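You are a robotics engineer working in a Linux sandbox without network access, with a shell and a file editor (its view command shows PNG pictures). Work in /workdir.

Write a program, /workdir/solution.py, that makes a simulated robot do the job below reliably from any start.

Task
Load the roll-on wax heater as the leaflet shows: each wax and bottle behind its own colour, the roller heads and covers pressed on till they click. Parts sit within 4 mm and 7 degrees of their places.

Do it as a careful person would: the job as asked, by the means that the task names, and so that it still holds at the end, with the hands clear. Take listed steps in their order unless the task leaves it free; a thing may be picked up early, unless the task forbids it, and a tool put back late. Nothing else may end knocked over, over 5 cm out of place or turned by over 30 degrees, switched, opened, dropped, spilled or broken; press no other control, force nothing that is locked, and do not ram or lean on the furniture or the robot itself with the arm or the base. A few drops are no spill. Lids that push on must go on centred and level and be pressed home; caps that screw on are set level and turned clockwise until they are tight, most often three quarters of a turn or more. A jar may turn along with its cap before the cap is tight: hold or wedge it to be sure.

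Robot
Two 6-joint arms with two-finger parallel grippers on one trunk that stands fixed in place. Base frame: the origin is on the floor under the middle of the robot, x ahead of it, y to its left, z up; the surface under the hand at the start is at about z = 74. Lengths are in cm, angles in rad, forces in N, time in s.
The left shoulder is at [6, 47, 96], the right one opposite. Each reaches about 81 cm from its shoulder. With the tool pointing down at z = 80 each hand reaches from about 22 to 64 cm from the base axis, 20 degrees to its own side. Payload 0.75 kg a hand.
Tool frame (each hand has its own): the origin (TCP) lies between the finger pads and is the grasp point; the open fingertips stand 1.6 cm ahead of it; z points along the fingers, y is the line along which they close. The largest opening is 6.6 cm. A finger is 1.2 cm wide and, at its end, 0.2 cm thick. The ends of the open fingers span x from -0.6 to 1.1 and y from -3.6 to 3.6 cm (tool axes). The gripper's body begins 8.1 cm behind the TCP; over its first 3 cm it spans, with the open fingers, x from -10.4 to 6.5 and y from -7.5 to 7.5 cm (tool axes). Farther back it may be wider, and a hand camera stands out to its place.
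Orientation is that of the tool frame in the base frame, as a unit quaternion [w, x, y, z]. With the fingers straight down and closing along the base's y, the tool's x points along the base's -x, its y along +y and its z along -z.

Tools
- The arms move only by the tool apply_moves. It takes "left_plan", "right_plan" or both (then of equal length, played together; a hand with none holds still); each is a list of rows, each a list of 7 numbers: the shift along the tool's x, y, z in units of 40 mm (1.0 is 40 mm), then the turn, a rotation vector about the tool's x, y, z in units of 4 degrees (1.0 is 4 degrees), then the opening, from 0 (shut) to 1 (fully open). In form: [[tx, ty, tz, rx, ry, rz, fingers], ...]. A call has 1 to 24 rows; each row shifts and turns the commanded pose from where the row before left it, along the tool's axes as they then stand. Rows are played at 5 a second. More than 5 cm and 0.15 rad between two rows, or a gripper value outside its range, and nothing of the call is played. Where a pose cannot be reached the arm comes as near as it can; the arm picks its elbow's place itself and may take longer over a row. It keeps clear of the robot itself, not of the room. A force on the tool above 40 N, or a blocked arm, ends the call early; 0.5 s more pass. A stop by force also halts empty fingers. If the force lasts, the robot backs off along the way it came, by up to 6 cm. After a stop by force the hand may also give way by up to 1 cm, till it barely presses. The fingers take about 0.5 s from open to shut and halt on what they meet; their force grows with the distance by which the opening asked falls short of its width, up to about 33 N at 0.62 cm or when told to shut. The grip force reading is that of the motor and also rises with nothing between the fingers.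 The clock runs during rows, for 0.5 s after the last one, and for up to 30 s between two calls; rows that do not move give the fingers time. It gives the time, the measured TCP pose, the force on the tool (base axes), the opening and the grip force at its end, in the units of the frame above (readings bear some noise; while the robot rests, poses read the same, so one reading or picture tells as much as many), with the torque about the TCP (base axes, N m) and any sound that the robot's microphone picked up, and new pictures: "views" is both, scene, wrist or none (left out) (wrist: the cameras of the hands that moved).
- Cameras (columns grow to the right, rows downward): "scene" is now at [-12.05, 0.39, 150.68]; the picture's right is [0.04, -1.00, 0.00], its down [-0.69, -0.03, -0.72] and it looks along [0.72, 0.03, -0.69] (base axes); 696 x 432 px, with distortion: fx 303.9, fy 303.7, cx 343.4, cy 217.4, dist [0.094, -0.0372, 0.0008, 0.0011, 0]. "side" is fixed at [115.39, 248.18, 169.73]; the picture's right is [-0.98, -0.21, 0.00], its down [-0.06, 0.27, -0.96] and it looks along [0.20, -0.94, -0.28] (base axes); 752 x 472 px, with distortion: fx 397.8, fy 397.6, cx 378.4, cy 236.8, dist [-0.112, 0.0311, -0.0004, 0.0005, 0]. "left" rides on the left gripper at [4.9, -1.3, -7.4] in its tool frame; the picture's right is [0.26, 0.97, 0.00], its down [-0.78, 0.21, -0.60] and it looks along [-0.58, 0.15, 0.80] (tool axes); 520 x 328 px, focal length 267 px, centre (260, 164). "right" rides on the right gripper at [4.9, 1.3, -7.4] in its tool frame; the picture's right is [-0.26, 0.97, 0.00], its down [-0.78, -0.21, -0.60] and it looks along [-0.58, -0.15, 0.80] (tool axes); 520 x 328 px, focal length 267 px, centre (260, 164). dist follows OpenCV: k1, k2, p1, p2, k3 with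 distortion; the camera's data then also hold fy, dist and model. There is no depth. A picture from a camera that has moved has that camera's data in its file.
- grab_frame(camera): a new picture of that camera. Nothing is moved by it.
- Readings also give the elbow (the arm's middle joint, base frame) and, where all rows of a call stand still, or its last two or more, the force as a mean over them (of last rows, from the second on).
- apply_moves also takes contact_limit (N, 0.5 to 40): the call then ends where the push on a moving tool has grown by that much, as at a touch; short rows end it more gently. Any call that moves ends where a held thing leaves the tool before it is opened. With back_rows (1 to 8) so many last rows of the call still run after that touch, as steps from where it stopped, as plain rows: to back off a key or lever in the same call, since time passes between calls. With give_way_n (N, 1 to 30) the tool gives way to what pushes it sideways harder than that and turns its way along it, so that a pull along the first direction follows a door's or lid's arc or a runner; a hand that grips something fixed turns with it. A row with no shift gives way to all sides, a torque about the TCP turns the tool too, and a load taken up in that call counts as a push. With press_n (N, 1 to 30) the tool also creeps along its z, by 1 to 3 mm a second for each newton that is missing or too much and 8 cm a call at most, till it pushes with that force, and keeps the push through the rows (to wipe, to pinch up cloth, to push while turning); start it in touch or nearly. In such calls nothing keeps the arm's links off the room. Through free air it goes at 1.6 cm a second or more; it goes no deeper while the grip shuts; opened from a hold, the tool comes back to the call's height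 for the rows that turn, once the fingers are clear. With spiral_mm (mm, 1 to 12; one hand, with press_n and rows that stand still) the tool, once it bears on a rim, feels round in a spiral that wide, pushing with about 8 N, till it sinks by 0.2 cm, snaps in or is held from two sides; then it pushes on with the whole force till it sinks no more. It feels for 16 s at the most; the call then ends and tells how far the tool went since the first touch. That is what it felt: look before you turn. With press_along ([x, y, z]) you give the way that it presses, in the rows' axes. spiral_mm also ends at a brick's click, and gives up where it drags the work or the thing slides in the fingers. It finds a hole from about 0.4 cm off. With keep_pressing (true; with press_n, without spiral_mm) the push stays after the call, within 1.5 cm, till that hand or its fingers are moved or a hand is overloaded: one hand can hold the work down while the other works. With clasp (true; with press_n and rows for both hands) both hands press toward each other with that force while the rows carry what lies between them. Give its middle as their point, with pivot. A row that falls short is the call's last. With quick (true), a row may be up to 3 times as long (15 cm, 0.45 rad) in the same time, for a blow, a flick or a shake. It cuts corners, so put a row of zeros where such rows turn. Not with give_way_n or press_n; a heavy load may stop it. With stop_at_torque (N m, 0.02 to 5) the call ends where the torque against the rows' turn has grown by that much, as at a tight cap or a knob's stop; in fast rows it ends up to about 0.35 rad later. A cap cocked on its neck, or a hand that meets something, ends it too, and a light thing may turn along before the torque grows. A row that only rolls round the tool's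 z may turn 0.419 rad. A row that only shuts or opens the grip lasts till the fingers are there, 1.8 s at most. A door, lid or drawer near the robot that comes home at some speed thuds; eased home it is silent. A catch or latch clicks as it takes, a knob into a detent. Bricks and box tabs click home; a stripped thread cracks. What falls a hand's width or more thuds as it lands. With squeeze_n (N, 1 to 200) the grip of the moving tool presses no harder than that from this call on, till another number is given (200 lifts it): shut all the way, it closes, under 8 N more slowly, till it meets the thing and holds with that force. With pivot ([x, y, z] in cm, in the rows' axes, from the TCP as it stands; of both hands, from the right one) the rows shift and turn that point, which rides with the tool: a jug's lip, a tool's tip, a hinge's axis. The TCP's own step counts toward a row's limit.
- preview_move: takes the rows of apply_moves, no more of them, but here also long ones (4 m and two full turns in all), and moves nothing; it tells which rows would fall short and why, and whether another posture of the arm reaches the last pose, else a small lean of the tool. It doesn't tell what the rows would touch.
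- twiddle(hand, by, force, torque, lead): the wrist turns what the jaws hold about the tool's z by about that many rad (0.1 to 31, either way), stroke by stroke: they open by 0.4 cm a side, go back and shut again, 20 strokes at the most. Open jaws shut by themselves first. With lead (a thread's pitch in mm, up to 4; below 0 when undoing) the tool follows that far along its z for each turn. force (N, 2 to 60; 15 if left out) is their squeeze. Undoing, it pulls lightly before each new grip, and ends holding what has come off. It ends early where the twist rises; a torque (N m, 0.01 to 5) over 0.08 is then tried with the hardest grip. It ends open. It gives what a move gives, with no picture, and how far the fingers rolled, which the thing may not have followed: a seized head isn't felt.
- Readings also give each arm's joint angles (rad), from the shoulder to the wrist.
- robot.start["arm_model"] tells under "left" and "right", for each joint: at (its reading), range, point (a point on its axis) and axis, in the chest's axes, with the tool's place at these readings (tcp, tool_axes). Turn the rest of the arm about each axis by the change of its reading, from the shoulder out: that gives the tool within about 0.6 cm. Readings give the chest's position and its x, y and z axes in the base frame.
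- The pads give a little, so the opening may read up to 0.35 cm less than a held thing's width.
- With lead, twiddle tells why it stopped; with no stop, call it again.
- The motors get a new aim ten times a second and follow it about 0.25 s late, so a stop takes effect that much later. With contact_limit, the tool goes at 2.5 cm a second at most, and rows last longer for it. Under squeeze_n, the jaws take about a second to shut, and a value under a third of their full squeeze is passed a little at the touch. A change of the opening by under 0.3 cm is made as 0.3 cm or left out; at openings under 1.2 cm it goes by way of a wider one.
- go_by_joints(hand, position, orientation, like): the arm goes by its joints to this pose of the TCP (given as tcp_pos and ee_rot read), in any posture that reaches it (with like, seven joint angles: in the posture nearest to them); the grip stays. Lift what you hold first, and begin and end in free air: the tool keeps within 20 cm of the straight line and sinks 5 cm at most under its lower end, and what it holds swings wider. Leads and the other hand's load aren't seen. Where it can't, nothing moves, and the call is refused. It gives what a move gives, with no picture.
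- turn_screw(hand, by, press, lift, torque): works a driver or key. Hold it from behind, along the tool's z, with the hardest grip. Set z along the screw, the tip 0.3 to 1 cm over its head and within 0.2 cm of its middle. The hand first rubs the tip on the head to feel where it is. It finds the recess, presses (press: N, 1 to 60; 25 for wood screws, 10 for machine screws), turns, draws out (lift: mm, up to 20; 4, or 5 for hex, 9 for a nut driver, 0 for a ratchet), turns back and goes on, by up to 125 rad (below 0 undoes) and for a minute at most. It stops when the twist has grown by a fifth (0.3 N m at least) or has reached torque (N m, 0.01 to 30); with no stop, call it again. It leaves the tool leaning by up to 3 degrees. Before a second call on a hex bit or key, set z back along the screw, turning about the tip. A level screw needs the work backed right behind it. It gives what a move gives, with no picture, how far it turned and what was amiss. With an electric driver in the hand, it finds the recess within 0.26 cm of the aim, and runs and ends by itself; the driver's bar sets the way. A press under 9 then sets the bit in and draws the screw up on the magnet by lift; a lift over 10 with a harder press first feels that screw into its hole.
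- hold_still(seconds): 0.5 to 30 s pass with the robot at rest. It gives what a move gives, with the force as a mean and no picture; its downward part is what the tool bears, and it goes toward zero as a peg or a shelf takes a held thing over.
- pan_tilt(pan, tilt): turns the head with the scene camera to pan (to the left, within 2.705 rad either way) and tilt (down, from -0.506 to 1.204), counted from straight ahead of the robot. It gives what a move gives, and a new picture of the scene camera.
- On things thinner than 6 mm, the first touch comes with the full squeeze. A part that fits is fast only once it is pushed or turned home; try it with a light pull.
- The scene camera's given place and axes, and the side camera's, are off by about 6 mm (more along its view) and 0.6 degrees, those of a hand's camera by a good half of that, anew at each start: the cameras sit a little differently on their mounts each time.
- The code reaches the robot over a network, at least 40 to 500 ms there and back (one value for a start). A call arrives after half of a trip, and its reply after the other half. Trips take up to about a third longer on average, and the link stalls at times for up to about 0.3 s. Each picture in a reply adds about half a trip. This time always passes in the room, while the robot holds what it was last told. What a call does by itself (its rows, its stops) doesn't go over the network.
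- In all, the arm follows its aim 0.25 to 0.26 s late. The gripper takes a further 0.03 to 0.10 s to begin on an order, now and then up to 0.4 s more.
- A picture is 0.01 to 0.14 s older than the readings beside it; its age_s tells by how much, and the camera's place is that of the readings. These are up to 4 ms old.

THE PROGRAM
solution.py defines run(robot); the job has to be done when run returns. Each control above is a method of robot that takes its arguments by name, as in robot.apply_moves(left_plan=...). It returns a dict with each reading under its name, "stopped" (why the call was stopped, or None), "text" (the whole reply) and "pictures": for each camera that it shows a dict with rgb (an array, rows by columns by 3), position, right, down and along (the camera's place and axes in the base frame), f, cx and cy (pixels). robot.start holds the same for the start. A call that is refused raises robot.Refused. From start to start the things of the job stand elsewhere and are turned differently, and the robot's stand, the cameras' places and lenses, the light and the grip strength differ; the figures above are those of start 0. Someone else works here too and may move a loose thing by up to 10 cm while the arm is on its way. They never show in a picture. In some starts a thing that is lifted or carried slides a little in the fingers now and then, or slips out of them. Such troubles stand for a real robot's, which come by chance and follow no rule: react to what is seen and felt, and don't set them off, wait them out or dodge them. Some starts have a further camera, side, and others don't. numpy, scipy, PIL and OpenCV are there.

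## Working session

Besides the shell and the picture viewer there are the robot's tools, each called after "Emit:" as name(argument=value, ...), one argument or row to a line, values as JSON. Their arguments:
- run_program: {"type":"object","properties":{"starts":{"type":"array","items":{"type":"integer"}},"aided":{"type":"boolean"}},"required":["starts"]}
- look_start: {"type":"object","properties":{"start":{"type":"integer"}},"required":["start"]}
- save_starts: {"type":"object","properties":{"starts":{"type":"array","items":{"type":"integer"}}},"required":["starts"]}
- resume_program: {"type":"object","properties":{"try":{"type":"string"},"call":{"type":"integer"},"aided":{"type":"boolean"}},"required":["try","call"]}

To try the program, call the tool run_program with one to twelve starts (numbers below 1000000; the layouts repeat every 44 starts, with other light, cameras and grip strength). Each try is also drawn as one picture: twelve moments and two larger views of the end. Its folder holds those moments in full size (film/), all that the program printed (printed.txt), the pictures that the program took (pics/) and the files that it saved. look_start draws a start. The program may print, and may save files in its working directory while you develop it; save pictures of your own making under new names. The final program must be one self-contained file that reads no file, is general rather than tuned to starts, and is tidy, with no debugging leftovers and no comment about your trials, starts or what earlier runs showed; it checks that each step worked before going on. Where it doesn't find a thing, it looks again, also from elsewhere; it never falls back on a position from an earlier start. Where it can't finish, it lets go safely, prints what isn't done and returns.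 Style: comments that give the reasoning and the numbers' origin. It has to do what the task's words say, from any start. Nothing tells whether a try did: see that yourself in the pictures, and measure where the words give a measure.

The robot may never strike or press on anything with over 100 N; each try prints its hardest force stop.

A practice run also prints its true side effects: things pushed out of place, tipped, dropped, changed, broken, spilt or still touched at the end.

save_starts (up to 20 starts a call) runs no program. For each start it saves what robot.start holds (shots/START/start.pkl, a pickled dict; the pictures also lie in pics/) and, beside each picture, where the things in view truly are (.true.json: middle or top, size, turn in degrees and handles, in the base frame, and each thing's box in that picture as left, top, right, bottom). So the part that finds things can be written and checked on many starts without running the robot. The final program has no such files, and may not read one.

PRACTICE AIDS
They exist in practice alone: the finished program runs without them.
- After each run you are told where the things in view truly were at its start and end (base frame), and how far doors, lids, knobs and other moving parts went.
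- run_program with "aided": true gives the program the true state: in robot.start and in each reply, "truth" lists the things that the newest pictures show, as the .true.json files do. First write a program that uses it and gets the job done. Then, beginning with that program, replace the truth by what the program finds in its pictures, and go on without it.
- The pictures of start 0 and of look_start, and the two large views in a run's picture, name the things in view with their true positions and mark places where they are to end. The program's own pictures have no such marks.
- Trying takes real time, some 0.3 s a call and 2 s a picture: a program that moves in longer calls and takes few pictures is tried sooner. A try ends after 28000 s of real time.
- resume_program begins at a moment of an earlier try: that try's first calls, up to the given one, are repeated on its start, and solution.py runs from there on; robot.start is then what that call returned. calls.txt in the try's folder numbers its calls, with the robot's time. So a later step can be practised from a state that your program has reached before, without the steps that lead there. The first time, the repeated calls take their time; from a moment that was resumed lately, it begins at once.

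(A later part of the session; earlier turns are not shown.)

```bash
cd /workdir; cat src/h_dock.py src/h_take.py
```

```text
class Docker(Surveyor):
    """Brings the dock to where both arms reach all of it from above, its labels toward the robot."""
    HOME = standing(28, 0, TABLE, -90)

    def dock_way(self, straight):
        """Poses 2 cm or 8 degrees apart: `straight` cm toward the robot, on to the middle between
        the trays' near ends, where there is room to turn, round, and home."""
        here = self.dock.pose
        x, y = here.p[:2]
        stops = [(x, y, here.yaw)]
        yaw = here.yaw + wrap(self.HOME.yaw - here.yaw)
        if x > 32:
            stops += [(max(x - straight, min(41, x)), y, here.yaw), (min(41, x), self.aisle, here.yaw),
                      (min(41, x), self.aisle, yaw), (28, self.aisle, yaw)]
        stops = np.array(stops + [(*self.HOME.p[:2], yaw)])
        way = [here]
        for a, b in zip(stops, stops[1:]):
            count = int(np.linalg.norm((b - a) / (2, 2, 8)) + 0.9)
            way += [standing(*stop[:2], TABLE, stop[2]) for stop in np.linspace(a, b, count + 1)[1:]]
        return way

    def dock_plan(self, hands):
        """The hand and the grip on a socket that leave the least of the way: (hand, grip, poses).

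        Turning the dock by an outer socket would pry the fingers open, so those only tow it."""
        options = []
        for straight, hand, wax, yaw, tilt, tip in itertools.product(
                (0, 9), hands, WAXES, (0, 180), (0, -12, 12, -24, 24, -35, 35), (0, -8, 8)):
            grip = Pose((*SOCKETS[wax], RIM + 0.2 + 0.006 * abs(tilt)),
                        turn(EZ, yaw) @ turn(EX, tip) @ turn(EY, tilt) @ DOWN)
            # Tilted far toward its long side, the gripper would come down on the dock.
            if grip.R[2, 0] > 0.45 or not hand.reaches(self.dock.pose * grip, 5):
                continue
            way, poses = self.dock_way(straight), []
            for pose in way:
                tool = pose * grip
                if not hand.reaches(tool, 5) or gap(hand.bodies(tool), [*self.loose, self.PLINTH], 1.5) < 1.5 \
                        or poses and np.abs(hand.joints(tool) - hand.joints(poses[-1] * grip)).max() > 0.6 \
                        or wax != "rose" and (len(poses) > 6 or abs(wrap(pose.yaw - way[0].yaw)) > 1):
                    break
                poses.append(pose)
            if len(poses) > min(2, len(way) - 1):
                cost = len(way) - len(poses) + 0.05 * abs(tilt) + 0.4 * abs(tip) + 0.3 * straight + 2 * (wax != "rose")
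                options.append((cost, hand, grip, poses))
        if not options:
            raise Trouble("the dock is out of reach")
        return min(options, key=lambda o: o[0])[1:]

    def sight_dock(self, hand, reply):
        """Whether this hand's picture shows the dock where it is thought to be; refines both."""
        view = hand.view(reply)
        if lock(view, self.loaded, self.loose, reach=3.5) < 0.5:
            return False
        seen = Body(self.dock.shape, self.dock.pose, sigmas(0.05, 1.0, 1.2, 0.03))
        fit([view], [seen], self.things(self.dock), (1.6, 1, 0.8))
        self.move_load(seen.pose)
        hand.learn(view)
        return True

    def locate_dock(self):
        """The head camera places the dock to a centimetre; a hand above it does so to 3 mm."""
        for hand in (hand for hand in self.hands if not hand.held):
            self.park(self.other(hand))
            hand.fingers = 1
            above = self.dock.pose * Pose((-11 * hand.side, 0, RIM + 4), turn(EZ, 90 - 90 * hand.side) @ DOWN)
            if self.sight_dock(hand, self.travel(hand, self.raised(hand, above, 3), views="wrist")):
                return
        raise Trouble("the hands do not see the dock")

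    def slide_dock(self):
        """The dock is heavier than a hand's payload, so it is slid, with a part of its weight lifted."""
        for _ in range(8):
            miss = self.HOME.twist_from(self.dock.pose)
            if np.linalg.norm(miss[3:5]) < 2 and abs(miss[2]) < np.radians(6):
                return self.locate_dock()
            hand, grip, _ = self.dock_plan(self.hands)
            self.park(self.other(hand))
            above = self.raised(hand, (self.dock.pose * grip).shifted(10 * EZ), 3)
            with self.reported("sliding the dock"):
                if self.sight_dock(hand, self.travel(hand, above, views="wrist")):
                    self.drag_dock(hand)
            self.find_dock()
        raise Trouble("the dock could not be brought within reach")

    def drag_dock(self, hand):
        _, grip, way = self.dock_plan([hand])
        way = [way[0].inverse() * pose for pose in way]
        above = self.raised(hand, (self.dock.pose * grip).shifted(4.5 * EZ), 2.0)
        if not self.sight_dock(hand, self.travel(hand, above, views="wrist")):
            return
        # The socket is 4.92 cm across: the open fingers clear it by 8 mm a side.
        way = [self.dock.pose * pose for pose in way]
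        hand.settle(hand.pulled_in((way[0] * grip).shifted(2.5 * EZ)), -EZ)
        try:
            hand.go(way[0] * grip, stride=1.0)
            hand.grip(0, squeeze_n=200)
            if abs(hand.width - 4.9) > 0.45:
                raise Trouble("the fingers missed the dock's socket")
            # The closing fingers have squared the hand. A command 1.8 cm higher lifts some 10 N.
            grip = Pose(grip.p, (way[0].inverse() * hand.pose).R)
            way = way[:1] + list(itertools.takewhile(lambda pose: hand.reaches(pose * grip, -2), way[1:]))
            lift = 1.0 if grip.p[0] else 1.8
            hand.go(*[(pose * grip).shifted(lift * EZ) for pose in way], stride=1.5)
            hand.go(way[-1] * grip, stride=0.6)
        finally:
            hand.grip(WIDEST)
            left = hand.pose * grip.inverse()
            self.move_load(standing(*left.p[:2], TABLE, left.yaw))
            hand.go(hand.pulled_in(hand.pose.shifted(7 * EZ)))


class Grip:
    """How a hand is to take a part: the tool's pose in the part's frame, and the part's width there.

    The fingers open by `spare` a side. `hold` is the part's pose in the tool once they have shut."""

    def __init__(self, hand, tool, width, spare=0.9, hold=None):
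        self.hand, self.tool, self.width = hand, tool, width
        self.opening, self.hold = min(width + 2 * spare, WIDEST), hold or tool.inverse()

    def like(self, other):
        """Whether the two close along the same line of the part, the same way round."""
        return other is None or self.hold.R[1] @ other.hold.R[1] > 0.99


class Taker(Docker):
    """Picks parts up, and stands those on the table that cannot go to their seats as they are."""
    TILTS = (0, -10, 10, -18, 18, -25, 25, -32, 32)

    def setting(self, hand, seat, hold, spare=12):
        """How to turn a part that is held like this on its seat: (cost, its pose there), or None.

        The readings' error in that posture may not be known yet, hence the `spare` degrees."""
        place, options = self.place_of(seat), []
        for yaw in seat.kind.yaws:
            pose = place * standing(0, 0, 0, yaw)
            tool = pose * hold.inverse()
            if all(hand.reaches(tool.shifted(height * EZ), spare) for height in (0, max(seat.kind.entry + 3, seat.kind.over + 2))):
                beside = [body for body in self.loaded if not (seat.below and body is seat.below.part)]
                room = gap(hand.bodies(tool, seat.kind.opening)[:2], [*beside, self.PLINTH], 2.0)
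                if room > 0.5:
                    # The gripper's long side is best turned away from the other hand, which watches.
                    options.append((8 * (2 - room) + 2 * abs(hand.joints(tool)[5]) + 2 * hand.side * tool.R[1, 0], pose))
        return min(options, key=lambda o: o[0], default=None)

    def elbow_room(self, part, grip):
        """How far, up to 1 cm, the hand stays from other things as it comes in for this grip.

        The arm refuses to come within a centimetre of the robot's plinth, so that counts as nearer."""
        tool = part.pose * grip.tool
        way = [grip.hand.bodies(tool.shifted(-back * tool.R[:, 2]), grip.opening) for back in (0, 3, 7)]
        return min(gap(way[0] + way[1], self.things(part), 1), gap(sum(way, []), [self.PLINTH], 2) - 1)

    def qualms(self, hand, tool):
        """The cost of a grip for each time that one within 3 cm and 12 degrees of it has failed."""
        misses = [tool.twist_from(pose) for other, pose in self.failures if other is hand]
        return 20 * sum(np.linalg.norm(m[3:]) < 3 and np.linalg.norm(m[:3]) < np.radians(12) for m in misses)

    def plan(self, seat, part, before=None):
        """The plainest grip in which a hand can bring a standing part to the seat, or None.

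        A tilt about the line of closing brings the wrist nearer at no cost. A tip across that
        line tips the part as the fingers shut, so it is kept for what is out of reach otherwise."""
        kind, options, best = seat.kind, [], (np.inf, None)
        tips = [0] if kind.shape.round else [0, -6, 6, -12, 12, -17, 17, -22, 22, -27, 27]
        for hand, yaw, tilt, tip in itertools.product([before.hand] if before else self.hands, kind.yaws, self.TILTS, tips):
            grip = Grip(hand, kind.grip(yaw, tilt, tip), kind.thickness, hold=kind.grip(yaw, tilt).inverse())
            tool = part.pose * grip.tool
            if part.pose.lean < 12 and grip.like(before) and hand.reaches(tool, 5):
                cost = abs(tilt) + 1.5 * abs(tip) + 2 * abs(hand.joints(tool)[5])
                options.append((cost + self.qualms(hand, tool), grip))
        for cost, grip in sorted(options, key=lambda o: o[0]):
            if cost > best[0]:
                break
            room = self.elbow_room(part, grip)
            setting = room > 0.3 and self.setting(grip.hand, seat, grip.hold)
            if setting and cost + setting[0] + 30 * (1 - room) < best[0]:
                best = (cost + setting[0] + 30 * (1 - room), grip)
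        return best[1]

    @staticmethod
    def turns_left(shape, R):
        """How many quarter turns about a line of closing a part in this attitude is from standing."""
        if abs(R[2, 2]) > 0.7:
            return 0 if R[2, 2] > 0 else 2
        return 1 if shape.size[np.argmin(np.abs(R[2, :2]))] < WIDEST - 0.5 else 1.9

    def headroom(self, tool):
        """How far the gripper's body, which begins 8.1 cm behind the TCP, is above the trays' rims."""
        points = gripper_shape(WIDEST).hull
        return tool.carry(points[points[:, 2] < -8])[:, 2].min() - self.RIMS

    def benches(self, hand):
        """Bare table: in the 40 cm wide aisle that the dock came from, and nearer than the trays."""
        return [np.array([x, y, TABLE]) for x, y in (
            (42, self.aisle + 13 * hand.side), (42, self.aisle), (29, 29 * hand.side), (29, 39 * hand.side))]

    def awkwardness(self, part, pose):
        """What it would cost to stand a part up from this pose, coming from over its top end.

        The gripper can lean 36 degrees with its long side down, and 57 with its camera down."""
        if pose.lean < 45:
            return 0
        # A cover on its broad side has to go by way of its narrow one, so it is rolled instead.
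        end = 0 if part.shape.clear and abs(pose.R[2, 1]) > 0.7 else 2
        heading, cost = turn(EZ, np.degrees(np.arctan2(*pose.R[1::-1, end]))), 0
        for R in (turn(EY, 36) @ DOWN, turn(EY, 57) @ turn(EZ, 180) @ DOWN):
            tool = Pose(Body(part.shape, pose).middle, heading @ R)
            cost += min([2 * max(20 - hand.leeway(tool), 0) for hand in self.hands if hand.reaches(tool, 4)
                         and gap(hand.bodies(tool, WIDEST)[:2], self.things(part), 2) == 2], default=60)
        return cost

    def landing(self, hand, part, hold):
        """Where to put down a part that is held like this: (cost, its pose there), or None.

        A squat part need not be turned all the way: from 28 degrees it falls upright by itself."""
        shape, options, best = part.shape, [], (np.inf, None)
        leaning = [turn(EX, lean) for lean in (-28, 28) if shape.size[2] < 1.3 * shape.size[1]]
        for R in (R @ turn(EZ, end) for R in shape.rests + leaning for end in range(0, 360, 90 if shape.round else 180)):
            tool = shape.resting(R, self.HOME.p) * hold.inverse()
            tilt, headroom = 180 - tool.lean, self.headroom(tool)
            if abs(tool.R[2, 1]) > 0.26 or tilt > 92 or headroom < 0.3:
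                continue
            cost = 150 * self.turns_left(shape, R) + 30 * (0.7 < R[2, 2] < 0.99) + tilt ** 2 / 200 + 10 * max(2 - headroom, 0)
            for (rank, bench), yaw in itertools.product(enumerate(self.benches(hand)), range(0, 360, 30)):
                pose = shape.resting(turn(EZ, yaw) @ R, bench)
                leeway = min(hand.leeway((pose * hold.inverse()).shifted(height * EZ)) for height in (0, 6))
                # A standing part gains nothing by coming back to where it was.
                idle = part.pose.lean < 30 and np.linalg.norm(bench - part.pose.p) < 6
                if leeway > 3:
                    options.append((cost + 4 * rank + 2 * max(20 - leeway, 0) + 40 * idle, pose))
        for cost, pose in sorted(options, key=lambda o: o[0]):
            if cost >= best[0]:
                break
            cost += self.awkwardness(part, pose)
            if cost < best[0] and gap([Body(shape, pose)], self.things(part), 3.5) == 3.5 \
                    and gap(hand.bodies(pose * hold.inverse(), WIDEST)[:2], [*self.things(part), self.PLINTH], 2) == 2:
                best = (cost, pose)
        return best[1] and best

    @staticmethod
    def grasps(part, axis, R):
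        """Where a tool that is turned like this in a part's frame can shut along one of its axes:
        (cost, width, TCP). Among close neighbours it comes less far down, or takes it near an end."""
        shape = part.shape
        length, shoulder = shape.size[0], shape.blocks[0, 5]
        if shape.size[axis] > WIDEST - 0.6:
            # A hand piece is too long for the fingers, but the collar on its shoulders is not.
            # Their last 1.4 cm come down beside it, up against the shoulders.
            lead = min(R[2] @ corner for z in (1.7, 0.3) for corner in finger_corners(0, 1, z))
            point = (0, 0.5 * part.pose.R[2, 1] - R[1] @ (0.35, 0, 1.7), shoulder - lead)
            return [(40 + 40 * max(R[2, 2], -0.4), (length + 5.8) / 2, point)] if not shape.clear and R[2, 2] < 0.15 else []
        points = [(0, (0, 0, shoulder / 2)), (2, (0, 0, 0.8 * shoulder)), (12, (0, 0, shoulder - 0.4))]
        if part.pose.lean < 30 and not shape.round:
            points += [(cost + 10, (x, 0, z)) for cost, (_, _, z) in points for x in (0.9 - length / 2, length / 2 - 0.9)]
        return [(cost, shape.size[axis], np.where(np.arange(3) == axis, shape.size[2] / 2 * EZ, point) - R @ (0.35, 0, 1.1))
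                for cost, point in points]

    def plan_move(self, part, before=None):
        """The grip that brings a part to a bench nearest to standing, however it lies; or None."""
        shape, options, tried, best = part.shape, [], set(), (np.inf, None)
        for axis, sign, tilt in itertools.product(range(2 + shape.clear), (1, -1), range(-60, 61, 6)):
            closing = sign * part.pose.R[:, axis]
            if abs(closing[2]) > 0.5:
                continue
            ahead = turn(closing, tilt) @ unit(closing * closing[2] - EZ)
            R = np.c_[np.cross(closing, ahead), closing, ahead]
            for cost, width, point in self.grasps(part, axis, part.pose.R.T @ R):
                tool = Pose(part.pose.carry(point), R)
                tool = tool.shifted(max(TABLE + 0.5 - (tool.p + fingertip(R, width + 1))[2], 0) * EZ)
                for hand, spare in itertools.product([before.hand] if before else self.hands, (0.9, 0.45)):
                    grip = Grip(hand, part.pose.inverse() * tool, width, spare)
                    if grip.like(before) and all(hand.reaches(tool.shifted(-back * ahead), 1 if before else 4) for back in (0, 5)):
                        options.append((cost + tilt ** 2 / 170 + 50 * (width + 1.6 - grip.opening) + 2 * self.qualms(hand, tool), grip))
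        for cost, grip in sorted(options, key=lambda o: o[0]):
            # No single turn gains more than a quarter.
            if cost + 150 * np.ceil(max(self.turns_left(shape, part.pose.R) - 1, 0)) > best[0]:
                break
            # Of the grips that differ only in where they take hold, the plainest that has room will do.
            key = (grip.hand, *grip.tool.R.round(2).flat)
            room = key not in tried and self.headroom(part.pose * grip.tool) > 0.3 and self.elbow_room(part, grip)
            if room > 0.1 and (before or grip.hand.reaches(self.lookout(part, grip))):
                tried.add(key)
                landing = self.landing(grip.hand, part, grip.hold)
                if landing and cost + landing[0] + 30 * (1 - room) < best[0]:
                    best = (cost + landing[0] + 30 * (1 - room), grip)
        return best[1]

    @staticmethod
    def way_back(tool, top):
        """The shift back along the tool's axis that brings the fingertips to the height `top`."""
        return (top - (tool.p + fingertip(tool.R))[2]) / abs(tool.R[2, 2]) * -tool.R[:, 2]

    def lookout(self, part, grip):
        """The first look at a part is from above all loose things, in case one has been moved."""
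        tool = part.pose * grip.tool
        way = self.way_back(tool, max(TRAY + 13, part.corners[:, 2].max() + 2.5))
        return self.raised(grip.hand, tool.shifted(way * min(1, 14 / np.linalg.norm(way))), 2.5)

    def seize(self, part, grip, plan):
        """Picks a part up. `plan` renews the grip for what its camera shows."""
        hand, tool = grip.hand, part.pose * grip.tool
        if gap(hand.bodies(tool), self.other(hand).bodies(), 8) < 8:
            self.park(self.other(hand))
        hand.fingers = 1
        self.confirm(hand, self.travel(hand, self.lookout(part, grip), views="wrist"), part)
        for attempt in range(5):
            grip = plan(grip)
            if grip is None:
                raise Trouble("the part is out of reach or hemmed in")
            # The next ones are from where the fingertips are 1 cm above its top.
            tool = part.pose * grip.tool
            way = self.way_back(tool, part.corners[:, 2].max() + 1)
            self.confirm(hand, hand.settle(tool.shifted(way), tool.R[:, 2], views="wrist"), part)
            tool = part.pose * grip.tool
            miss = tool.shifted(way).twist_from(hand.pose)
            if np.linalg.norm(miss[3:]) < min(0.7, 0.2 + (grip.opening - grip.width) / 3 + 0.1 * attempt) \
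                    and np.linalg.norm(miss[:3]) < np.radians(3 + attempt) and hand.reaches(tool, -2):
                break
        else:
            raise Trouble("the hand did not come to rest over the part")
        hand.fingers, hand.across, hand.hold = grip.opening / WIDEST, grip.width, grip.hold
        # Near the table a fingertip may come down on a tray's rim; it is then deep enough.
        if hand.meets(tool.shifted(0.7 * way), tool, stride=1.0, contact_limit=14) and hand.pose.p[2] > tool.p[2] + 0.9:
            raise Trouble("the fingers met something on their way down")
        tip = abs((grip.hold * grip.tool).R[2, 1])
        if tip > 0.01:
            # Shutting lightly, the hand follows the part's top as it tips about its foot.
            hand.fingers = 0
            foot = part.pose.p + (grip.width / 2 * tip + 0.1) * EZ
            hand.go(Pose(foot - tool.R @ hand.hold.p, tool.R), stride=0.5, squeeze_n=4)
        hand.grip(0, squeeze_n=200)
        if not hand.grips:
            part.astray = True
            raise Trouble(f"the fingers missed the part (opening {hand.width:.1f} cm)")
        self.loose.remove(part)
        hand.held = part
        hand.go(self.raised(hand, hand.pose, 2.5), stride=1.5)
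        self.check_grip(hand)

    def check_grip(self, hand):
        if not hand.grips:
            raise Trouble(f"the part has left the fingers (opening {hand.width:.1f} cm)")

    def set_down(self, hand):
        """Puts the held part on a bench, upright if the grip allows; it is then to be looked at anew."""
        part = hand.held
        landing = self.landing(hand, part, hand.hold)
        if landing is None:
            raise Trouble("there is no place to put the part down")

        def tool(height):
            return landing[1].shifted(height * EZ) * hand.hold.inverse()

        self.park(self.other(hand))
        self.carry(hand, self.raised(hand, tool(0), 2.5))
        self.check_grip(hand)
        hand.settle(tool(1.5), -EZ)
        hand.meets(tool(-0.6), stride=0.5, contact_limit=8)
        hand.grip(WIDEST)
        hand.held, part.pose, part.astray = None, landing[1], True
        self.loose.append(part)
        hand.go(self.raised(hand, hand.pulled_in(hand.pose.shifted(-3 * hand.pose.R[:, 2] + EZ)), 2.5), stride=1.0)

    def take(self, seat):
        """Picks up a part for this seat and gives the hand, or None if none is to be had.

        A part that has fallen or is hemmed in, or else a neighbour of it, is first moved to a bench."""
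        for _ in range(6):
            self.find_strays(seat.kind.shape)
            parts = sorted((body for body in self.loose if body.shape is seat.kind.shape), key=lambda b: b.pose.p[0])
            # One that lies askew in the seat has to go first.
            parts = [body for body in parts if np.linalg.norm((body.middle - self.place_of(seat).p)[:2]) < 3] or parts
            neighbours = [body for body in self.loose if body not in parts and gap([body], parts, 3) < 3]
            ways = [(part, partial(self.plan, seat, part), True) for part in parts] \
                + [(part, partial(self.plan_move, part), False) for part in parts + neighbours]
            for part, plan, ready in ways:
                if grip := plan():
                    break
            else:
                return None
            tool = part.pose * grip.tool
            try:
                self.seize(part, grip, plan)
            except Trouble:
                self.failures.append((grip.hand, tool))
                raise
            if ready:
                return grip.hand
            self.set_down(grip.hand)
        return None
```

```bash
cd /workdir; cat src/i_load.py src/j_job.py; cat tmp/dbg.py tmp/spy.py tmp/x7.py
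```

```text
class Loader(Taker):
    """Puts the parts in their seats. One hand works; the other watches it from the side."""

    def posts(self, watcher, target, obstacles):
        """Poses for the watching hand on either side of the row, 90 degrees apart as seen from the target."""
        posts, labels = [], self.dock.pose.carry([(0, -4.6, PLATE)])
        for side in (1, -1):
            options = []
            for off, elevation, distance, below in itertools.product(
                    (45, 35, 55, 25), (14, 20, 28, 36, 46), (24, 28, 32), (16, 8, 22)):
                # The dock sets the picture right, so it is to lie in the half that the fingers leave free.
                over = np.degrees((target[2] - TABLE - RIM - 1) / distance) * np.cos(np.radians(elevation))
                pose = watcher.aimed(target, -watcher.side * (90 + side * off), elevation, distance, below - over)
                if watcher.reaches(pose, 6) and in_sight(pose.carry(watcher.mount.p), labels, None, [self.PLINTH]).all():
                    options.append((abs(off - 45) + abs(elevation - 26) + 3 * distance + 1.5 * abs(below - 16), pose))
            for _, pose in sorted(options, key=lambda o: o[0]):
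                if self.room(watcher, pose, obstacles) > 2.8:
                    posts.append(pose)
                    break
        if not posts:
            raise Trouble("there is no place to watch from")
        return sorted(posts, key=lambda pose: np.linalg.norm(pose.p - watcher.pose.p))

    def take_post(self, seat):
        watcher = self.other(seat.hand)
        watcher.fingers = 1
        if np.linalg.norm(watcher.pose.p - seat.posts[0].p) > 3:
            self.travel(watcher, seat.posts[0])
        return watcher

    def watch(self, watcher, reply=None):
        """The watching hand's picture, set right by the dock and its load."""
        view = watcher.view(reply)
        if lock(view, self.loaded, [*self.other(watcher).bodies(), *self.loose, self.PLINTH], reach=3.0) < 0.38:
            raise Trouble("the dock is not where it was")
        watcher.learn(view)
        view.watching = True
        return view

    def look(self, seat, both=True):
        """A picture of the seat from the post that the watcher stands at, or one from each post."""
        watcher = self.take_post(seat)
        views = [self.watch(watcher)]
        if both and len(seat.posts) > 1:
            seat.posts.reverse()
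            # The straight way would cut in toward the working hand, so the watcher swings round.
            target = self.place_of(seat).p + (seat.kind.entry + 1) * EZ
            middle = watcher.aimed(target, -90 * watcher.side, 42, 29, 16)
            self.travel(watcher, self.raised(watcher, middle, 3, unit(middle.p - target), seat.hand.bodies()))
            views.append(self.watch(watcher, self.travel(watcher, seat.posts[0], views="wrist")))
        return views

    def measure(self, views, part, screens):
        """Fits a part at the dock, and what is already on it, to pictures that show it."""
        screens = [*screens, *self.loose, self.PLINTH]
        others = [body for body in self.loaded if body is not part]
        guesses = [part.pose]
        for view in views:
            trial = copy.copy(view)
            trial.prior = view.frame
            lock(trial, [Body(part.shape, guesses[-1])], [*others, *screens], reach=1.5, rolls=(0, -3, 3))
            guesses.append(view.frame * trial.frame.inverse() * guesses[-1])
        if part.shape.clear:
            # Its edges are faint beside those that show through it.
            guesses += [part.pose.shifted(0.35 * s * e) for s in (-1, 1) for e in (EX, EY, EZ)]
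        results = []
        for part.pose in guesses:
            trials = [copy.copy(view) for view in views]
            for trial in trials:
                if trial.watching:
                    trial.prior, trial.spread = trial.frame, sigmas(0.05, 0.05, 0.02, 0.02)
            fit(trials, [part], [*others, *screens], (3.5, 2.5, 1.6, 1.0))
            surprise = part.pose.twist_from(part.prior) / part.spread
            results.append((merit(part) - 0.15 * surprise @ surprise, part.pose, [t.frame for t in trials]))
        _, part.pose, frames = max(results, key=lambda r: r[0])
        for view, frame in zip(views, frames):
            view.frame = frame
        fit(views, [part, *others], screens, (2, 1.3, 1.0, 0.8))
        return part.support

    def sight(self, seat, both=True):
        """Measures the held part, and so how it truly sits under the hand. Gives whether that is
        as it was thought to be, to the 2.5 mm and 2 degrees that the seats' chamfers take up.

        One picture tells little along its line of sight; there the last measurement holds."""
        hand, part = seat.hand, seat.hand.held
        views, own = self.look(seat, both or part.shape.clear), []
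        self.check_grip(hand)
        part.pose = part.prior = hand.pose * hand.hold
        part.spread = sigmas(3, 3, 0.6, 0.5) if len(views) > 1 else sigmas(0.7, 0.7, 0.08, 0.08)
        if part.shape.clear:
            # The hand's own camera sees the dock through it, and its edges from near by.
            own = [hand.view()]
            if Trace(own[0], self.dock, self.loaded).weight.sum() > 40:
                lock(own[0], self.loaded, [*self.loose, self.PLINTH], reach=1.5)
                part.pose = own[0].frame * hand.hold
        if self.measure(views + own, part, hand.bodies()[:2]) < 0.4:
            raise Trouble("the held part is not to be seen")
        for view in own:
            hand.learn(view)
        surprise = part.pose.twist_from(part.prior)
        if part.shape.clear and np.linalg.norm(surprise[:3]) < np.radians(4):
            # Faint edges give its middle well, but its turn only to 1.5 degrees: that is averaged.
            middle, part.pose = part.middle, part.prior.moved(surprise / 2)
            part.pose = part.pose.shifted(middle - part.middle)
            surprise = part.pose.twist_from(part.prior)
        hand.hold = hand.pose.inverse() * part.pose
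        return np.linalg.norm(surprise[3:]) < 0.25 and np.linalg.norm(surprise[:3]) < np.radians(2)

    def press(self, hand, tool, clicks, limit):
        """Pushes down toward a pose of the tool till the part is home, or the force reads `limit`.

        Some 6 N of that reading are the joints' own friction, and the arm gives 1 cm to 10 N."""
        height, push = hand.pose.p[2] - tool.p[2], 0
        for _ in range(25):
            aim, left = 0, limit + 3 - hand.force[2]
            if height > 0.9:
                aim, push = max(height - np.clip(left / 10, 0.4, 1.5), 0), max(hand.force[2] - 6, 0)
            else:
                push += min(left, 5)
            if hand.meets(tool.shifted(aim * EZ), push=-push * EZ, stride=0.5):
                return
            before, height = height, hand.pose.p[2] - tool.p[2]
            home = hand.clicked if clicks else height < 0.3 and before - height < 0.1
            # Going deeper than the seat allows, the fingers are sliding on the part or past it.
            if home or height < -0.5 or hand.force[2] > limit and before - height < 0.2:
                break
        hand.go(tool.shifted(height * EZ), push=-2 * EZ)

    def put(self, hand, seat):
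        """Brings the held part into its seat and lets go of it."""
        kind, part = seat.kind, hand.held
        setting = self.setting(hand, seat, hand.hold, spare=2)
        if setting is None:
            raise Trouble(f"the {kind.name} cannot be brought to its seat in this grip")
        way_round = self.place_of(seat).inverse() * setting[1]

        def tool(height=0):
            return (self.place_of(seat) * way_round).shifted(height * EZ) * hand.hold.inverse()

        first = self.raised(hand, tool(kind.over + 1), 2.5)
        seat.hand, seat.attitude, hand.clicked = hand, tool().R, False
        seat.posts = self.posts(self.other(hand), setting[1].p + (kind.entry + 1) * EZ,
                                hand.bodies(tool(), WIDEST) + hand.bodies(first))
        # A hand that has taken its part in the aisle stands where the watcher is to go, so it goes first.
        if hand.side * (hand.pose.p[1] - self.aisle) < 17:
            self.park(self.other(hand))
        else:
            self.take_post(seat)
        self.carry(hand, first)
        self.sight(seat)
        for attempt in range(4):
            # Under a load the arm sags by up to 2 cm. That is trimmed away up here, clear of all rims.
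            hand.steady(hand.pulled_in(tool(first.p[2] - tool().p[2])))
            if self.enter(seat, tool, attempt > 0):
                self.press(hand, tool(), kind.clicks, 28)
                # A part that has jammed in the first 1.5 cm would tip over if it were let go.
                if kind.clicks or hand.pose.p[2] - tool().p[2] < kind.entry - 1.5:
                    break
            hand.go(hand.pulled_in(hand.pose.shifted((first.p[2] - hand.pose.p[2]) * EZ)), stride=1.0)
            self.sight(seat)
        else:
            raise Trouble(f"the {kind.name} does not go in")
        # If it has slid in the fingers, it is higher than they tell, never lower than its seat.
        part.pose = hand.pose * hand.hold
        part.pose = part.pose.shifted(max(setting[1].p[2] - part.pose.p[2], 0) * EZ)
        hand.grip(kind.opening)
        hand.held, seat.part = None, part

    def enter(self, seat, tool, careful):
        """Lines the held part up and lowers it into the mouth of its seat. Gives whether it went in.

        `tool` gives the tool's pose for a height of the part above its seat."""
        hand, kind = seat.hand, seat.kind

        def line_up(height, both, rounds=3):
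            hand.steady(tool(height))
            for left in range(rounds)[::-1]:
                if self.sight(seat, both) or not left:
                    return hand.run_up(tool(height), -EZ)
                hand.settle(tool(height), -EZ)
                both = True

        def on_rim():
            return not hand.clicked and hand.pose.p[2] - tool().p[2] > kind.entry - 0.32

        hand.go(hand.pulled_in(tool(kind.over + 1.2)), stride=1.5, contact_limit=12)
        if kind.over > kind.entry and all(
                hand.meets(*line_up(kind.over + 0.7, True, rounds), tool(kind.entry + 1), stride=1.0, contact_limit=12)
                for rounds in (1, 2, 3)):
            # Both ends of a clear cover look alike. One that never passes the roller is shut below.
            hand.hold = hand.hold * Pose(kind.shape.size[2] * EZ, turn(EX, 180))
            raise Trouble(f"the {kind.name} is upside down")
        # A part that meets a rim instead of the opening stays behind by the 7 mm of this try.
        hand.go(*line_up(kind.entry + 0.5, careful), tool(kind.entry - 0.7), stride=0.5)
        if on_rim():
            hand.go(tool(kind.entry - 0.7), push=-4 * EZ)
        if on_rim():
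            hand.feel_round()
            if on_rim():
                return False
            # The part has found the opening, so that is where it is.
            part = hand.pose * hand.hold
            hand.hold = hand.pose.inverse() * part.shifted((self.place_of(seat).p - part.p) * (1, 1, 0))
        return True

    def find_seated(self, seat):
        """Measures a part that has been let go in its seat, and gives whether it is to be seen.

        If it fits badly there it may have tipped, but a looser fit has to be clearly better."""
        part, views, fits = seat.part, self.look(seat), []
        tipped = [part.pose * Pose(R=turn(axis, angle)) for axis in (EX, EY) for angle in (-15, 15)]
        for guess in (part.pose, part.pose, *tipped):
            part.pose = part.prior = guess
            part.spread = sigmas(8, 4, 1, 1) if fits else sigmas(1.5, 2, 0.3, 0.4)
            fits.append((self.measure(views, part, seat.hand.bodies()) - 0.1 * bool(fits), part.pose))
            if fits[-1][0] > 0.58:
                break
        support, part.pose = max(fits, key=lambda f: f[0])
        return support > 0.4

    def secure(self, seat):
        """Checks that a part sits as it should, and presses it home if it only stands proud.

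        One that is askew or gone counts as loose again."""
        hand, kind, part = seat.hand, seat.kind, seat.part
        for attempt in range(4):
            hand.go(self.raised(hand, hand.pose, 2.5), stride=1.5)
            seen = self.find_seated(seat)
            place = self.place_of(seat)
            miss = part.pose.p - place.p
            askew = max(part.pose.lean, 0 if kind.shape.round else abs(wrap(part.pose.yaw - place.yaw, 180)))
            # Three quarters of the task's 4 mm and 7 degrees leave room for the error of measuring.
            in_line = seen and np.linalg.norm(miss[:2]) < 0.3 and askew < 5.2
            if hand.clicked if kind.clicks else in_line and miss[2] < 0.25:
                pose = part.pose if in_line else place
                part.pose = part.prior = standing(*pose.p[:2], place.p[2], pose.yaw)
                part.spread, seat.done = sigmas(0.2, 0.7, 0.04, 0.03), True
                return
            if attempt == 3 or not seen or np.linalg.norm(miss[:2]) > 0.4 or askew > 9:
                break
            self.poke(seat, miss[2])
            part.pose = part.pose.shifted(-miss[2] * EZ)
        seat.part, part.astray = None, not seen
        self.loose.append(part)
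        raise Trouble(f"the {kind.name} does not sit as it should")

    def poke(self, seat, height):
        """Presses on the top of a part that stands `height` above its seat.

        Fingertips 6 mm apart stand firmly on a flat top, and astride the crest of a roller."""
        hand, kind = seat.hand, seat.kind
        top = self.place_of(seat).p + kind.shape.size[2] * EZ
        corner = fingertip(seat.attitude) @ seat.attitude
        tool = Pose(top - seat.attitude @ (corner * (1, 0, 1)), seat.attitude)
        hand.fingers = 0.6 / WIDEST
        self.travel(hand, self.raised(hand, tool.shifted(height * EZ), 2.5))
        hand.settle(tool.shifted((height + 0.8) * EZ), -EZ)
        self.press(hand, tool, kind.clicks, 33)
        hand.go(tool.shifted((height + 1.5) * EZ))
        hand.fingers = 1


class Job(Loader):
    """Works through the leaflet, and begins a step afresh when it goes wrong."""

    def withdraw(self, hand, seat):
        """Gets a hand clear, straight up, and takes note if it has lost its part."""
        part = hand.held
        if part and not hand.grips:
            hand.held, part.pose = None, hand.pose * hand.hold
            if seat and np.linalg.norm((part.pose.p - self.place_of(seat).p)[:2]) < 1 and seat.hand is hand:
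                seat.part, part.pose = part, Pose(self.place_of(seat).p, part.pose.R)
            else:
                part.pose, part.astray = standing(*part.pose.p[:2], TABLE, part.pose.yaw), True
                self.loose.append(part)
        if not hand.held and hand.fingers < 1:
            hand.grip(min(hand.width + 1.8, WIDEST))
        if self.room(hand, hand.pose, ()) < 2.5:
            hand.go(self.raised(hand, hand.pose, 3), stride=1.5)

    def regroup(self, seat, attempt):
        """Clears the hands. Where trouble lasts, finds the dock anew and gives up the present grip."""
        for hand in self.hands:
            self.withdraw(hand, seat)
        if attempt > 1:
            self.find_dock()
            if any(seat.part for seat in self.seats) or any(hand.held for hand in self.hands):
                self.locate_dock()
            else:
                self.slide_dock()
        for hand in self.hands:
            if hand.held and (attempt % 2 or (hand.pose * hand.hold).lean > 45):
                self.set_down(hand)

    def fill(self, seat):
        """Gets a seat filled in seven tries at the most, and leaves both hands empty."""
        for attempt in range(7):
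            with self.reported(seat.name):
                if attempt:
                    self.regroup(seat, attempt)
                if not seat.part:
                    hand = next((hand for hand in self.hands if hand.held), None) or self.take(seat)
                    if hand is None:
                        return print(f"{seat.name}: no such part is in sight and within reach")
                    self.put(hand, seat)
                return self.secure(seat)
        self.let_go(seat)

    def let_go(self, seat=None):
        for hand in self.hands:
            with self.reported(f"letting go with the {hand.name} hand"):
                self.withdraw(hand, seat)
                if hand.held:
                    self.set_down(hand)

    def prepare(self):
        """Finds everything, and brings the dock within reach. Gives whether that worked."""
        for _ in range(3):
            with self.reported("dock"):
                self.let_go()
                self.find_dock()
                if not self.loose:
                    self.survey()
                self.slide_dock()
                return True
        return False


def run(robot):
    job = Job(robot)
    if job.prepare():
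        # A part that was hemmed in may be free once the others are gone, hence a second round.
        for seat in 2 * job.seats:
            if not seat.done and (seat.after is None or seat.after.done):
                job.fill(seat)
    job.let_go()
    for hand in job.hands:
        with job.reported(f"clearing the {hand.name} hand"):
            job.park(hand)
    left = [seat.name for seat in job.seats if not seat.done]
    print("Not done: " + ", ".join(left) + "." if left else "The wax heater is loaded.")


import time
LOG=open('debug.txt','w')
def say(*a): print(*a,file=LOG,flush=True)
def f2(v): return '['+' '.join('%.2f'%x for x in np.ravel(v))+']'
def tw(t): return 'r'+f2(np.degrees(t[:3]))+' p'+f2(t[3:])
def truth_rel(W,part,goalp=None):
    T=W.robot.truth
    if not T: return ''
    d=[t for t in T if 'dock' in t['name']]
    c=[t for t in T if shape_of(t['name']) and np.allclose(shape_of(t['name']).size,part.shape.size)]
    if not d or not c: return ''
    t=min(c,key=lambda t:np.linalg.norm(t['centre']-part.middle)); D=standing(*d[0]['centre'][:2],TABLE,d[0]['yaw'])
    return 'true mid %s yaw %.0f tilt %.0f'%(f2(D.inverse().carry(t['centre'])),wrap(t['yaw']-d[0]['yaw'],180),t['tilt'])
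def rel(W,b):
    P=W.dock.pose.inverse()*b.pose
    return 'mid %s foot %s yaw %.1f lean %.1f sup %.2f/%d'%(f2(P.carry((0,0,b.shape.size[2]/2))),f2(P.p),wrap(P.yaw,180),P.lean,b.support,b.shown)
def overlay(view,bodies,screens,sc=2):
    im=cv2.resize((255*(view.rgb[:,:,::-1]/255.)**.8).astype('u1'),None,fx=sc,fy=sc,interpolation=cv2.INTER_CUBIC)
    for b in bodies:
        t=Trace(view,b,[*bodies,*screens])
        if not len(t): continue
        t.search(3); w=t.misfit(.7)[2]
        for p,a,k in zip(t.pixels,t.along,w):
            p=(p+.5)*sc-.5
            cv2.line(im,tuple(((p-a*1.5)*8).astype(int)),tuple(((p+a*1.5)*8).astype(int)),(0,255,255) if k>.5 else (0,0,255),1,cv2.LINE_AA,3)
    return im[::-1,::-1]
def wrapm(cls,name):
    def deco(f):
        old=getattr(cls,name); setattr(cls,name,lambda *a,**k:f(old,*a,**k)); return f
    return deco
@wrapm(Loader,'measure')
def _(old,W,views,part,screens,*a,**k):
    if SINGLE and len(views)>1:
        for v in views:
            keep=[(b,b.pose) for b in W.loaded]; b=Body(part.shape,part.pose,part.spread); b.prior=part.prior
            if part in W.loaded: continue
            old(W,[copy.copy(v)],b,screens,*a,**k); say('      single',rel(W,b))
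            for x,p in keep: x.pose=p
    before=part.pose
    r=old(W,views,part,screens,*a,**k)
    say(f'   #{len(W.robot.log)} v{len(views)}',rel(W,part),truth_rel(W,part),'| chg',tw(part.pose.twist_from(before)))
    bodies=list({id(x):x for x in [part,*W.loaded]}.values())
    cv2.imwrite('m%04d.jpg'%len(W.robot.log),np.hstack([overlay(v,bodies,screens) for v in views]))
    P=lambda p:(p.p,p.R)
    (lambda x:0)((len(W.robot.log),[(v.rgb,P(v.frame),P(v.mount),v.focal,v.centre,np.packbits(v.free)) for v in views],[(b.shape.size,b.shape.spots[:1],P(b.pose)) for b in bodies],[(b.shape.size,b.shape.blocks,P(b.pose)) for b in screens]))
    return r
@wrapm(Surveyor,'confirm')
def _(old,W,hand,reply,part):
    b=part.pose
    try: old(W,hand,reply,part)
    except Trouble: say(f'  #{len(W.robot.log)} confirm False',[(f2(x.middle),x is part) for x in W.loose if x.astray]); raise
    say(f'  #{len(W.robot.log)} confirm True',tw(part.pose.twist_from(b)),'err',f2(hand.error[0]),f2(np.degrees(rotvec(hand.error[1]))))
def near_truth(W,part):
    c=[t for t in W.robot.truth if shape_of(t['name']) and np.allclose(shape_of(t['name']).size,part.shape.size)]
    if not c: return ''
    t=min(c,key=lambda t:np.linalg.norm(t['centre']-part.middle)); return 'true %s tilt %s yaw %s'%(t['centre'],t['tilt'],t['yaw'])
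@wrapm(Taker,'seize')
def _(old,W,part,grip,plan):
    t=part.pose*grip.tool
    say(f'  #{len(W.robot.log)} seize',plan.func.__name__,grip.hand.name,f2(part.middle),'lean %.0f tool tilt %.0f w %.1f/%.1f'%(part.pose.lean,180-t.lean,grip.width,grip.opening),near_truth(W,part))
    return old(W,part,grip,plan)
@wrapm(Taker,'set_down')
def _(old,W,hand):
    part=hand.held; old(W,hand); say(f'  #{len(W.robot.log)} set down',f2(part.middle),'lean %.0f'%part.pose.lean)
@wrapm(Surveyor,'inspect')
def _(old,W,hand,guess,stray):
    n=len(W.robot.log); r=old(W,hand,guess,stray)
    say(f'  #{n}-{len(W.robot.log)} inspect',f2(guess.middle),'lean %.0f sc %.2f ->'%(guess.pose.lean,guess.score),r and f2(r.middle)+' lean %.0f sup %.2f'%(r.pose.lean,r.support),near_truth(W,r or guess)); return r
_examine=examine; KEPT=[0]
def examine(views,shape,place,screens):
    P=lambda p:(p.p,p.R); KEPT[0]+=1
    pickle.dump(([(v.rgb,P(v.frame),P(v.prior),P(v.mount),v.spread,v.focal,v.centre,v.free) for v in views],shape.size,shape.spots[:1],place,[(b.shape.size,b.shape.spots[:1],P(b.pose)) for b in screens],TRUTH()),open('ex%02d.pkl'%KEPT[0],'wb'))
    r=_examine(views,shape,place,screens)
    cv2.imwrite('ex%02d.jpg'%KEPT[0],np.hstack([cv2.resize(v.rgb[::-1,::-1,::-1],None,fx=1,fy=1) for v in views])); return r
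@wrapm(Arm,'play')
def _(old,h,*a,**k):
    try: r=old(h,*a,**k)
    except Trouble as e: say(f'  #{len(h.robot.log)} TROUBLE',e,h.robot.last['text'][:300].split('time:')[0]); raise
    extra={k:v for k,v in r.items() if 'sound' in k or 'hear' in k}
    if (VERBOSE and h.held) or extra or 'click' in r['text']: say(f'      #{len(h.robot.log)} {h.name[0]} miss',tw(h.read.twist_from(h.aim)),'F',f2(h.force),'w',h.width,extra or '')
    return r
@wrapm(Surveyor,'find_dock')
def _(old,W,*a,**k):
    old(W,*a,**k); say(f'#{len(W.robot.log)} dock',f2(W.dock.pose.p),'%.1f'%W.dock.pose.yaw,[(t['centre'],t['yaw']) for t in W.robot.truth if 'dock' in t['name']])
SINGLE=False; VERBOSE=True; SHOTS=[]
def snapshot(W):
    P=lambda p:(p.p.tolist(),p.R.tolist())
    idx=lambda b:[i for i,x in enumerate(W.seats) if x.kind.shape is b.shape][0]
    return dict(aisle=float(W.aisle),model=W.robot.start['arm_model'],dock=P(W.dock.pose),loose=[(idx(b),P(b.pose),0,float(getattr(b,'score',1))) for b in W.loose],
        seats=[(x.part and P(x.part.pose),x.done) for x in W.seats],
        hands=[(P(h.mount),1.0,[e.tolist() for e in h.error],[(q.tolist(),[x.tolist() for x in e]) for q,e in h.errors],h.lag.tolist(),P(h.command),P(h.aim)) for h in W.hands])
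def restore(robot,S):
    robot.start=dict(robot.start,arm_model=S['model'],pictures=dict(left=None,right=None)); robot.last=robot.start
    cal=Hand.calibrate; Hand.calibrate=lambda h,p:None; W=JOB(robot); Hand.calibrate=cal
    W.dock=Body(dock_shape(),Pose(*S['dock'])); W.aisle=S.get('aisle',0)
    for i,p,f,sc in S['loose']:
        b=Body(W.seats[i].kind.shape,Pose(*p),W.STANDING); b.finder=W.hands[f]; b.score=sc; W.loose.append(b)
    for x,(p,d) in zip(W.seats,S['seats']):
        if p: x.part=Body(x.kind.shape,Pose(*p),sigmas(0.2,0.7,0.04,0.03))
        x.done=d
    A=np.array
    for h,(m,ms,e,es,lag,c,a) in zip(W.hands,S['hands']):
        h.mount=Pose(*m); h.mount_support=ms; h.error=tuple(map(A,e)); h.errors=[(A(q),tuple(map(A,x))) for q,x in es]; h.lag=A(lag); h.command=Pose(*c); h.aim=Pose(*a)
    return W
STATE=None; JOB=Job
def work(robot):
    global TRUTH; TRUTH=lambda:robot.truth
    try:
        if STATE: W=restore(robot,STATE)
        else:
            W=Job(robot)
            if not W.prepare(): return
        PRE(W)
        for seat in 2*W.seats[FIRST:NSEATS]:
            if seat.done or (seat.after and not seat.after.done): continue
            say(f'#{len(robot.log)} SEAT',seat.name,'t',robot.last['time'],'cpu %.0f'%time.process_time())
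            open('state_%s.txt'%seat.name.replace(' ','_'),'w').write(repr((robot.last['time'],snapshot(W))))
            if seat.after is None or seat.after.done: W.fill(seat)
            if not seat.done and STOP: break
        W.let_go()
        for h in W.hands: W.park(h)
        _print('not done:',[x.name for x in W.seats[FIRST:NSEATS] if not x.done],'rss MB',__import__('resource').getrusage(0).ru_maxrss//1024)
    except Exception as e:
        import traceback; say(traceback.format_exc()); print(repr(e))
FIRST=0; PRE=lambda W:None
NSEATS=14; STOP=True
_print=print
def print(*a,**k):
    if 'file' not in k: say('!!!',*a)
    _print(*a,**k)
@wrapm(Surveyor,'survey')
def _(old,W):
    old(W); say(f'#{len(W.robot.log)} survey',[(f2(b.pose.p[:2]),round(float(b.score),2)) for b in W.loose],'missing',sum(W.missing().values()))



import pickle
np.set_printoptions(precision=2,suppress=True,linewidth=200)
class Spy:
    def __init__(s,robot): s.r=robot; s.start=robot.start; s.Refused=robot.Refused; s.log=[]; s.file=open('log.pkl','wb'); s.tag=''; s.last=robot.start; s.truth=robot.start.get('truth',[])
    def __getattr__(s,n):
        def f(**k):
            r=getattr(s.r,n)(**k); pickle.dump(dict(r,tag=s.tag,call=n,args=k),s.file); s.file.flush(); s.log.append(n); s.last=r if 'time' in r else s.last; s.truth=r.get('truth') or s.truth; return r
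        return f
def shape_of(name):
    if 'dock' in name: return dock_shape()
    if 'piece' in name: return piece_shape()
    if 'cartridge' in name: return cartridge_shape(name.split()[0])
    if 'roller' in name: return head_shape()
    if 'cover' in name: return cover_shape()
    if 'bottle' in name: return bottle_shape('blue' if 'clean' in name else 'purple')
def run(robot):
    robot=Spy(robot)
    work(robot)
NSEATS=14; STOP=False
DROPPED=set()
@wrapm(Loader,'put')
def _(old,W,hand,seat):
    k=W.seats.index(seat); seed=int(abs(W.hands[0].mount.p[0])*1e5); rng=np.random.default_rng(seed+k)
    if k in DROPPED or k not in DROPS(seed): return old(W,hand,seat)
    DROPPED.add(k); part=hand.held; st=W.setting(hand,seat,hand.hold,2)
    if not st: return old(W,hand,seat)
    W.park(W.other(hand))
    first=W.raised(hand,st[1].shifted((seat.kind.over+1)*EZ)*hand.hold.inverse(),2.0)
    way=hand.between(hand.pose,first,3); j=int(rng.uniform(0.1,0.62)*len(way))
    lift=max(0,max(2.5-W.room(hand,p) for p in way[:j+3]))*2.5
    way=[hand.pulled_in(p.shifted(lift*EZ)) for p in way]
    W.travel(hand,way[max(j-2,0)])
    rows=[]
    for i in range(4):
        p=hand.command.shifted(way[j+i-1].p-way[max(j+i-2,0)].p); step=hand.command.inverse()*p
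        rows.append([*map(float,step.p/4),0,0,0,0.0 if i<1 else (part.shape.size[1]+0.5)/WIDEST]); hand.command=p
    r=W.robot.apply_moves(**{hand.name+'_plan':rows},views='none'); hand.note(r); hand.aim=hand.read
    if r['stopped']: hand.command=hand.read
    hand.grip(0); say('DROP',seat.name,f2((hand.pose*hand.hold).p),r.get('heard'))
    raise Trouble('injected drop')
DROPS=lambda seed:[(0,3,6,9,12,7),(1,4,7,10,13,5),(2,5,8,11,9,6)][seed%3]
```

```bash
cd /workdir; cat tmp/w.sh tmp/res.py tmp/rp.py; for s in 3100 3007; do echo == $s; tmp/w.sh 035_start$s | cut -c1-220 | tail -60; done
```

```text
#!/bin/bash
# events only
grep -v " miss \| v[123] \|confirm True\|seize plan \|dock \[\|survey\|no longer\|it sank" runs/$1/debug.txt | cut -c1-${W:-165} | awk '{k=$0; gsub(/[-0-9.]+/,"",k); if(k==p && k ~ /SEAT/){next}; p=k; print}'
# usage: res.py run_dir seat_name [extra lines]  -> writes tmp/x5.py and tells the call to resume from
import sys,re
t,S=eval(open(f'/workdir/runs/{sys.argv[1]}/state_{sys.argv[2]}.txt').read())
open('/workdir/tmp/x5.py','w').write(f'STATE={S!r}\n'+'\n'.join(sys.argv[3:])+'\n')
print([l for l in open(f'/workdir/runs/{sys.argv[1]}/calls.txt') if abs(float(l.split()[1])-t)<.06][-1:],t)
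exec(open('/workdir/tmp/dev.py').read())
def replay(run,seat):
    W,log=restored(run,seat)
    t,S=eval(open(f'/workdir/runs/{run}/state_{seat}.txt').read())
    idx=[i for i,r in enumerate(log) if r.get('time')==t]
    class Replay:
        def __init__(s): s.i=idx[-1]+1 if idx else 0; s.Refused=Exception
        def __getattr__(s,n):
            def f(**k):
                while log[s.i]['call']!=n: s.i+=1
                r=log[s.i]; s.i+=1; s.last=r; return r
            return f
    W.robot=Replay()
    for h in W.hands: h.robot=W.robot
    return W,log
oldv=Hand.view
def v(h,r=None):
    h.lastview=oldv(h,r); return h.lastview
Hand.view=v
def f2(v): return '['+' '.join('%.2f'%x for x in np.ravel(v))+']'
def tw(t): return 'r'+f2(np.degrees(t[:3]))+' p'+f2(t[3:])
def seat_of(W,name): return [x for x in W.seats if x.name==name.replace('_',' ')][0]
== 3100
#27 SEAT honey hand piece t 114.5 cpu 44
#54 SEAT rose hand piece t 183.2 cpu 50
#100 SEAT aloe hand piece t 301.5 cpu 59
  #108 TROUBLE the left arm: stopped in row 6 (left hand): the held thing left the tool 
!!! aloe hand piece: the left arm: stopped in row 6 (left hand): the held thing left the tool
  #112-114 inspect [42.07 2.78 76.09] lean 90 sc 0.70 -> [42.08 2.93 75.61] lean 90 sup 0.75 true [42.0, 2.8, 75.9] tilt 90 yaw -100.0
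!!! aloe hand piece: no such part is in sight and within reach
#114 SEAT honey cartridge t 355.2 cpu 71
#149 SEAT rose cartridge t 435.1 cpu 77
#183 SEAT rose roller head t 512.2 cpu 84
#210 SEAT honey roller head t 570.7 cpu 89
  #212 confirm False [('[50.57 -31.77 75.81]', True)]
  #215-217 inspect [44.18 -31.20 75.62] lean 0 sc 0.76 -> [43.75 -31.01 75.99] lean 1 sup 0.79 true [43.6, -31.2, 75.8] tilt 0 yaw -81.0
#244 SEAT rose cover t 673.6 cpu 107
#283 SEAT honey cover t 773.4 cpu 119
#321 SEAT blue bottle t 861.3 cpu 133
#350 SEAT purple bottle t 938.5 cpu 143
#378 SEAT aloe hand piece t 1009.5 cpu 151
!!! aloe hand piece: no such part is in sight and within reach
== 3007
!!! blue bottle: the bottle cannot be brought to its seat in this grip
!!! blue bottle: there is no place to put the part down
!!! blue bottle: there is no place to put the part down
!!! blue bottle: there is no place to put the part down
!!! blue bottle: there is no place to put the part down
!!! blue bottle: there is no place to put the part down
!!! blue bottle: there is no place to put the part down
!!! letting go with the left hand: there is no place to put the part down
#540 SEAT purple bottle t 1627.7 cpu 400
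!!! purple bottle: the bottle cannot be brought to its seat in this grip
!!! purple bottle: there is no place to put the part down
!!! purple bottle: there is no place to put the part down
!!! purple bottle: there is no place to put the part down
!!! purple bottle: there is no place to put the part down
!!! purple bottle: the hands do not see the dock
!!! purple bottle: the hands do not see the dock
!!! letting go with the left hand: there is no place to put the part down
#555 SEAT honey cover t 1753.2 cpu 483
!!! honey cover: the cover cannot be brought to its seat in this grip
!!! honey cover: there is no place to put the part down
!!! honey cover: the hands do not see the dock
!!! honey cover: the hands do not see the dock
!!! honey cover: the hands do not see the dock
!!! honey cover: the hands do not see the dock
!!! honey cover: the right hand has no free way
!!! letting go with the left hand: there is no place to put the part down
#569 SEAT blue bottle t 1861.2 cpu 568
!!! blue bottle: the bottle cannot be brought to its seat in this grip
!!! blue bottle: there is no place to put the part down
!!! blue bottle: the right hand has no free way
!!! blue bottle: the right hand has no free way
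!!! blue bottle: the right hand has no free way
!!! blue bottle: the right hand has no free way
Traceback (most recent call last):
  File "solution.py", line 2419, in work
    if seat.after is None or seat.after.done: W.fill(seat)
                                              ~~~~~~^^^^^^
  File "solution.py", line 2238, in fill
    self.regroup(seat, attempt)
    ~~~~~~~~~~~~^^^^^^^^^^^^^^^
  File "solution.py", line 2226, in regroup
    self.locate_dock()
    ~~~~~~~~~~~~~~~~^^
  File "solution.py", line 1610, in locate_dock
    if self.sight_dock(hand, self.travel(hand, self.raised(hand, above, 3), views="wrist")):
                                               ~~~~~~~~~~~^^^^^^^^^^^^^^^^
  File "solution.py", line 1278, in raised
    higher = hand.pulled_in(pose.shifted(height * way))
  File "solution.py", line 1106, in pulled_in
    if self.joints(self.as_read(pose))[2] > self.LOWEST[2] + 0.05:
       ~~~~~~~~~~~^^^^^^^^^^^^^^^^^^^^
  File "solution.py", line 948, in joints
    wrist = Rotation.from_euler("ZY", [waist, fore]).inv() * Rotation.from_matrix(pose.R)
                                                             ~~~~~~~~~~~~~~~~~~~~^^^^^^^^
  File "scipy/spatial/transform/_rotation.pyx", line 1143, in scipy.spatial.transform._rotation.Rotation.from_matrix
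ValueError: Non-positive determinant (left-handed or null coordinate frame) in rotation matrix 0: [[-2.18e+51 -6.99e+50  7.63e+49]
 [-5.20e+51 -1.67e+51  1.82e+50]
 [ 1.89e+46  6.07e+45 -6.62e+44]].

!!! ValueError('Non-positive determinant (left-handed or null coordinate frame) in rotation matrix 0: [[-2.18e+51 -6.99e+50  7.63e+49]\n [-5.20e+51 -1.67e+51  1.82e+
```

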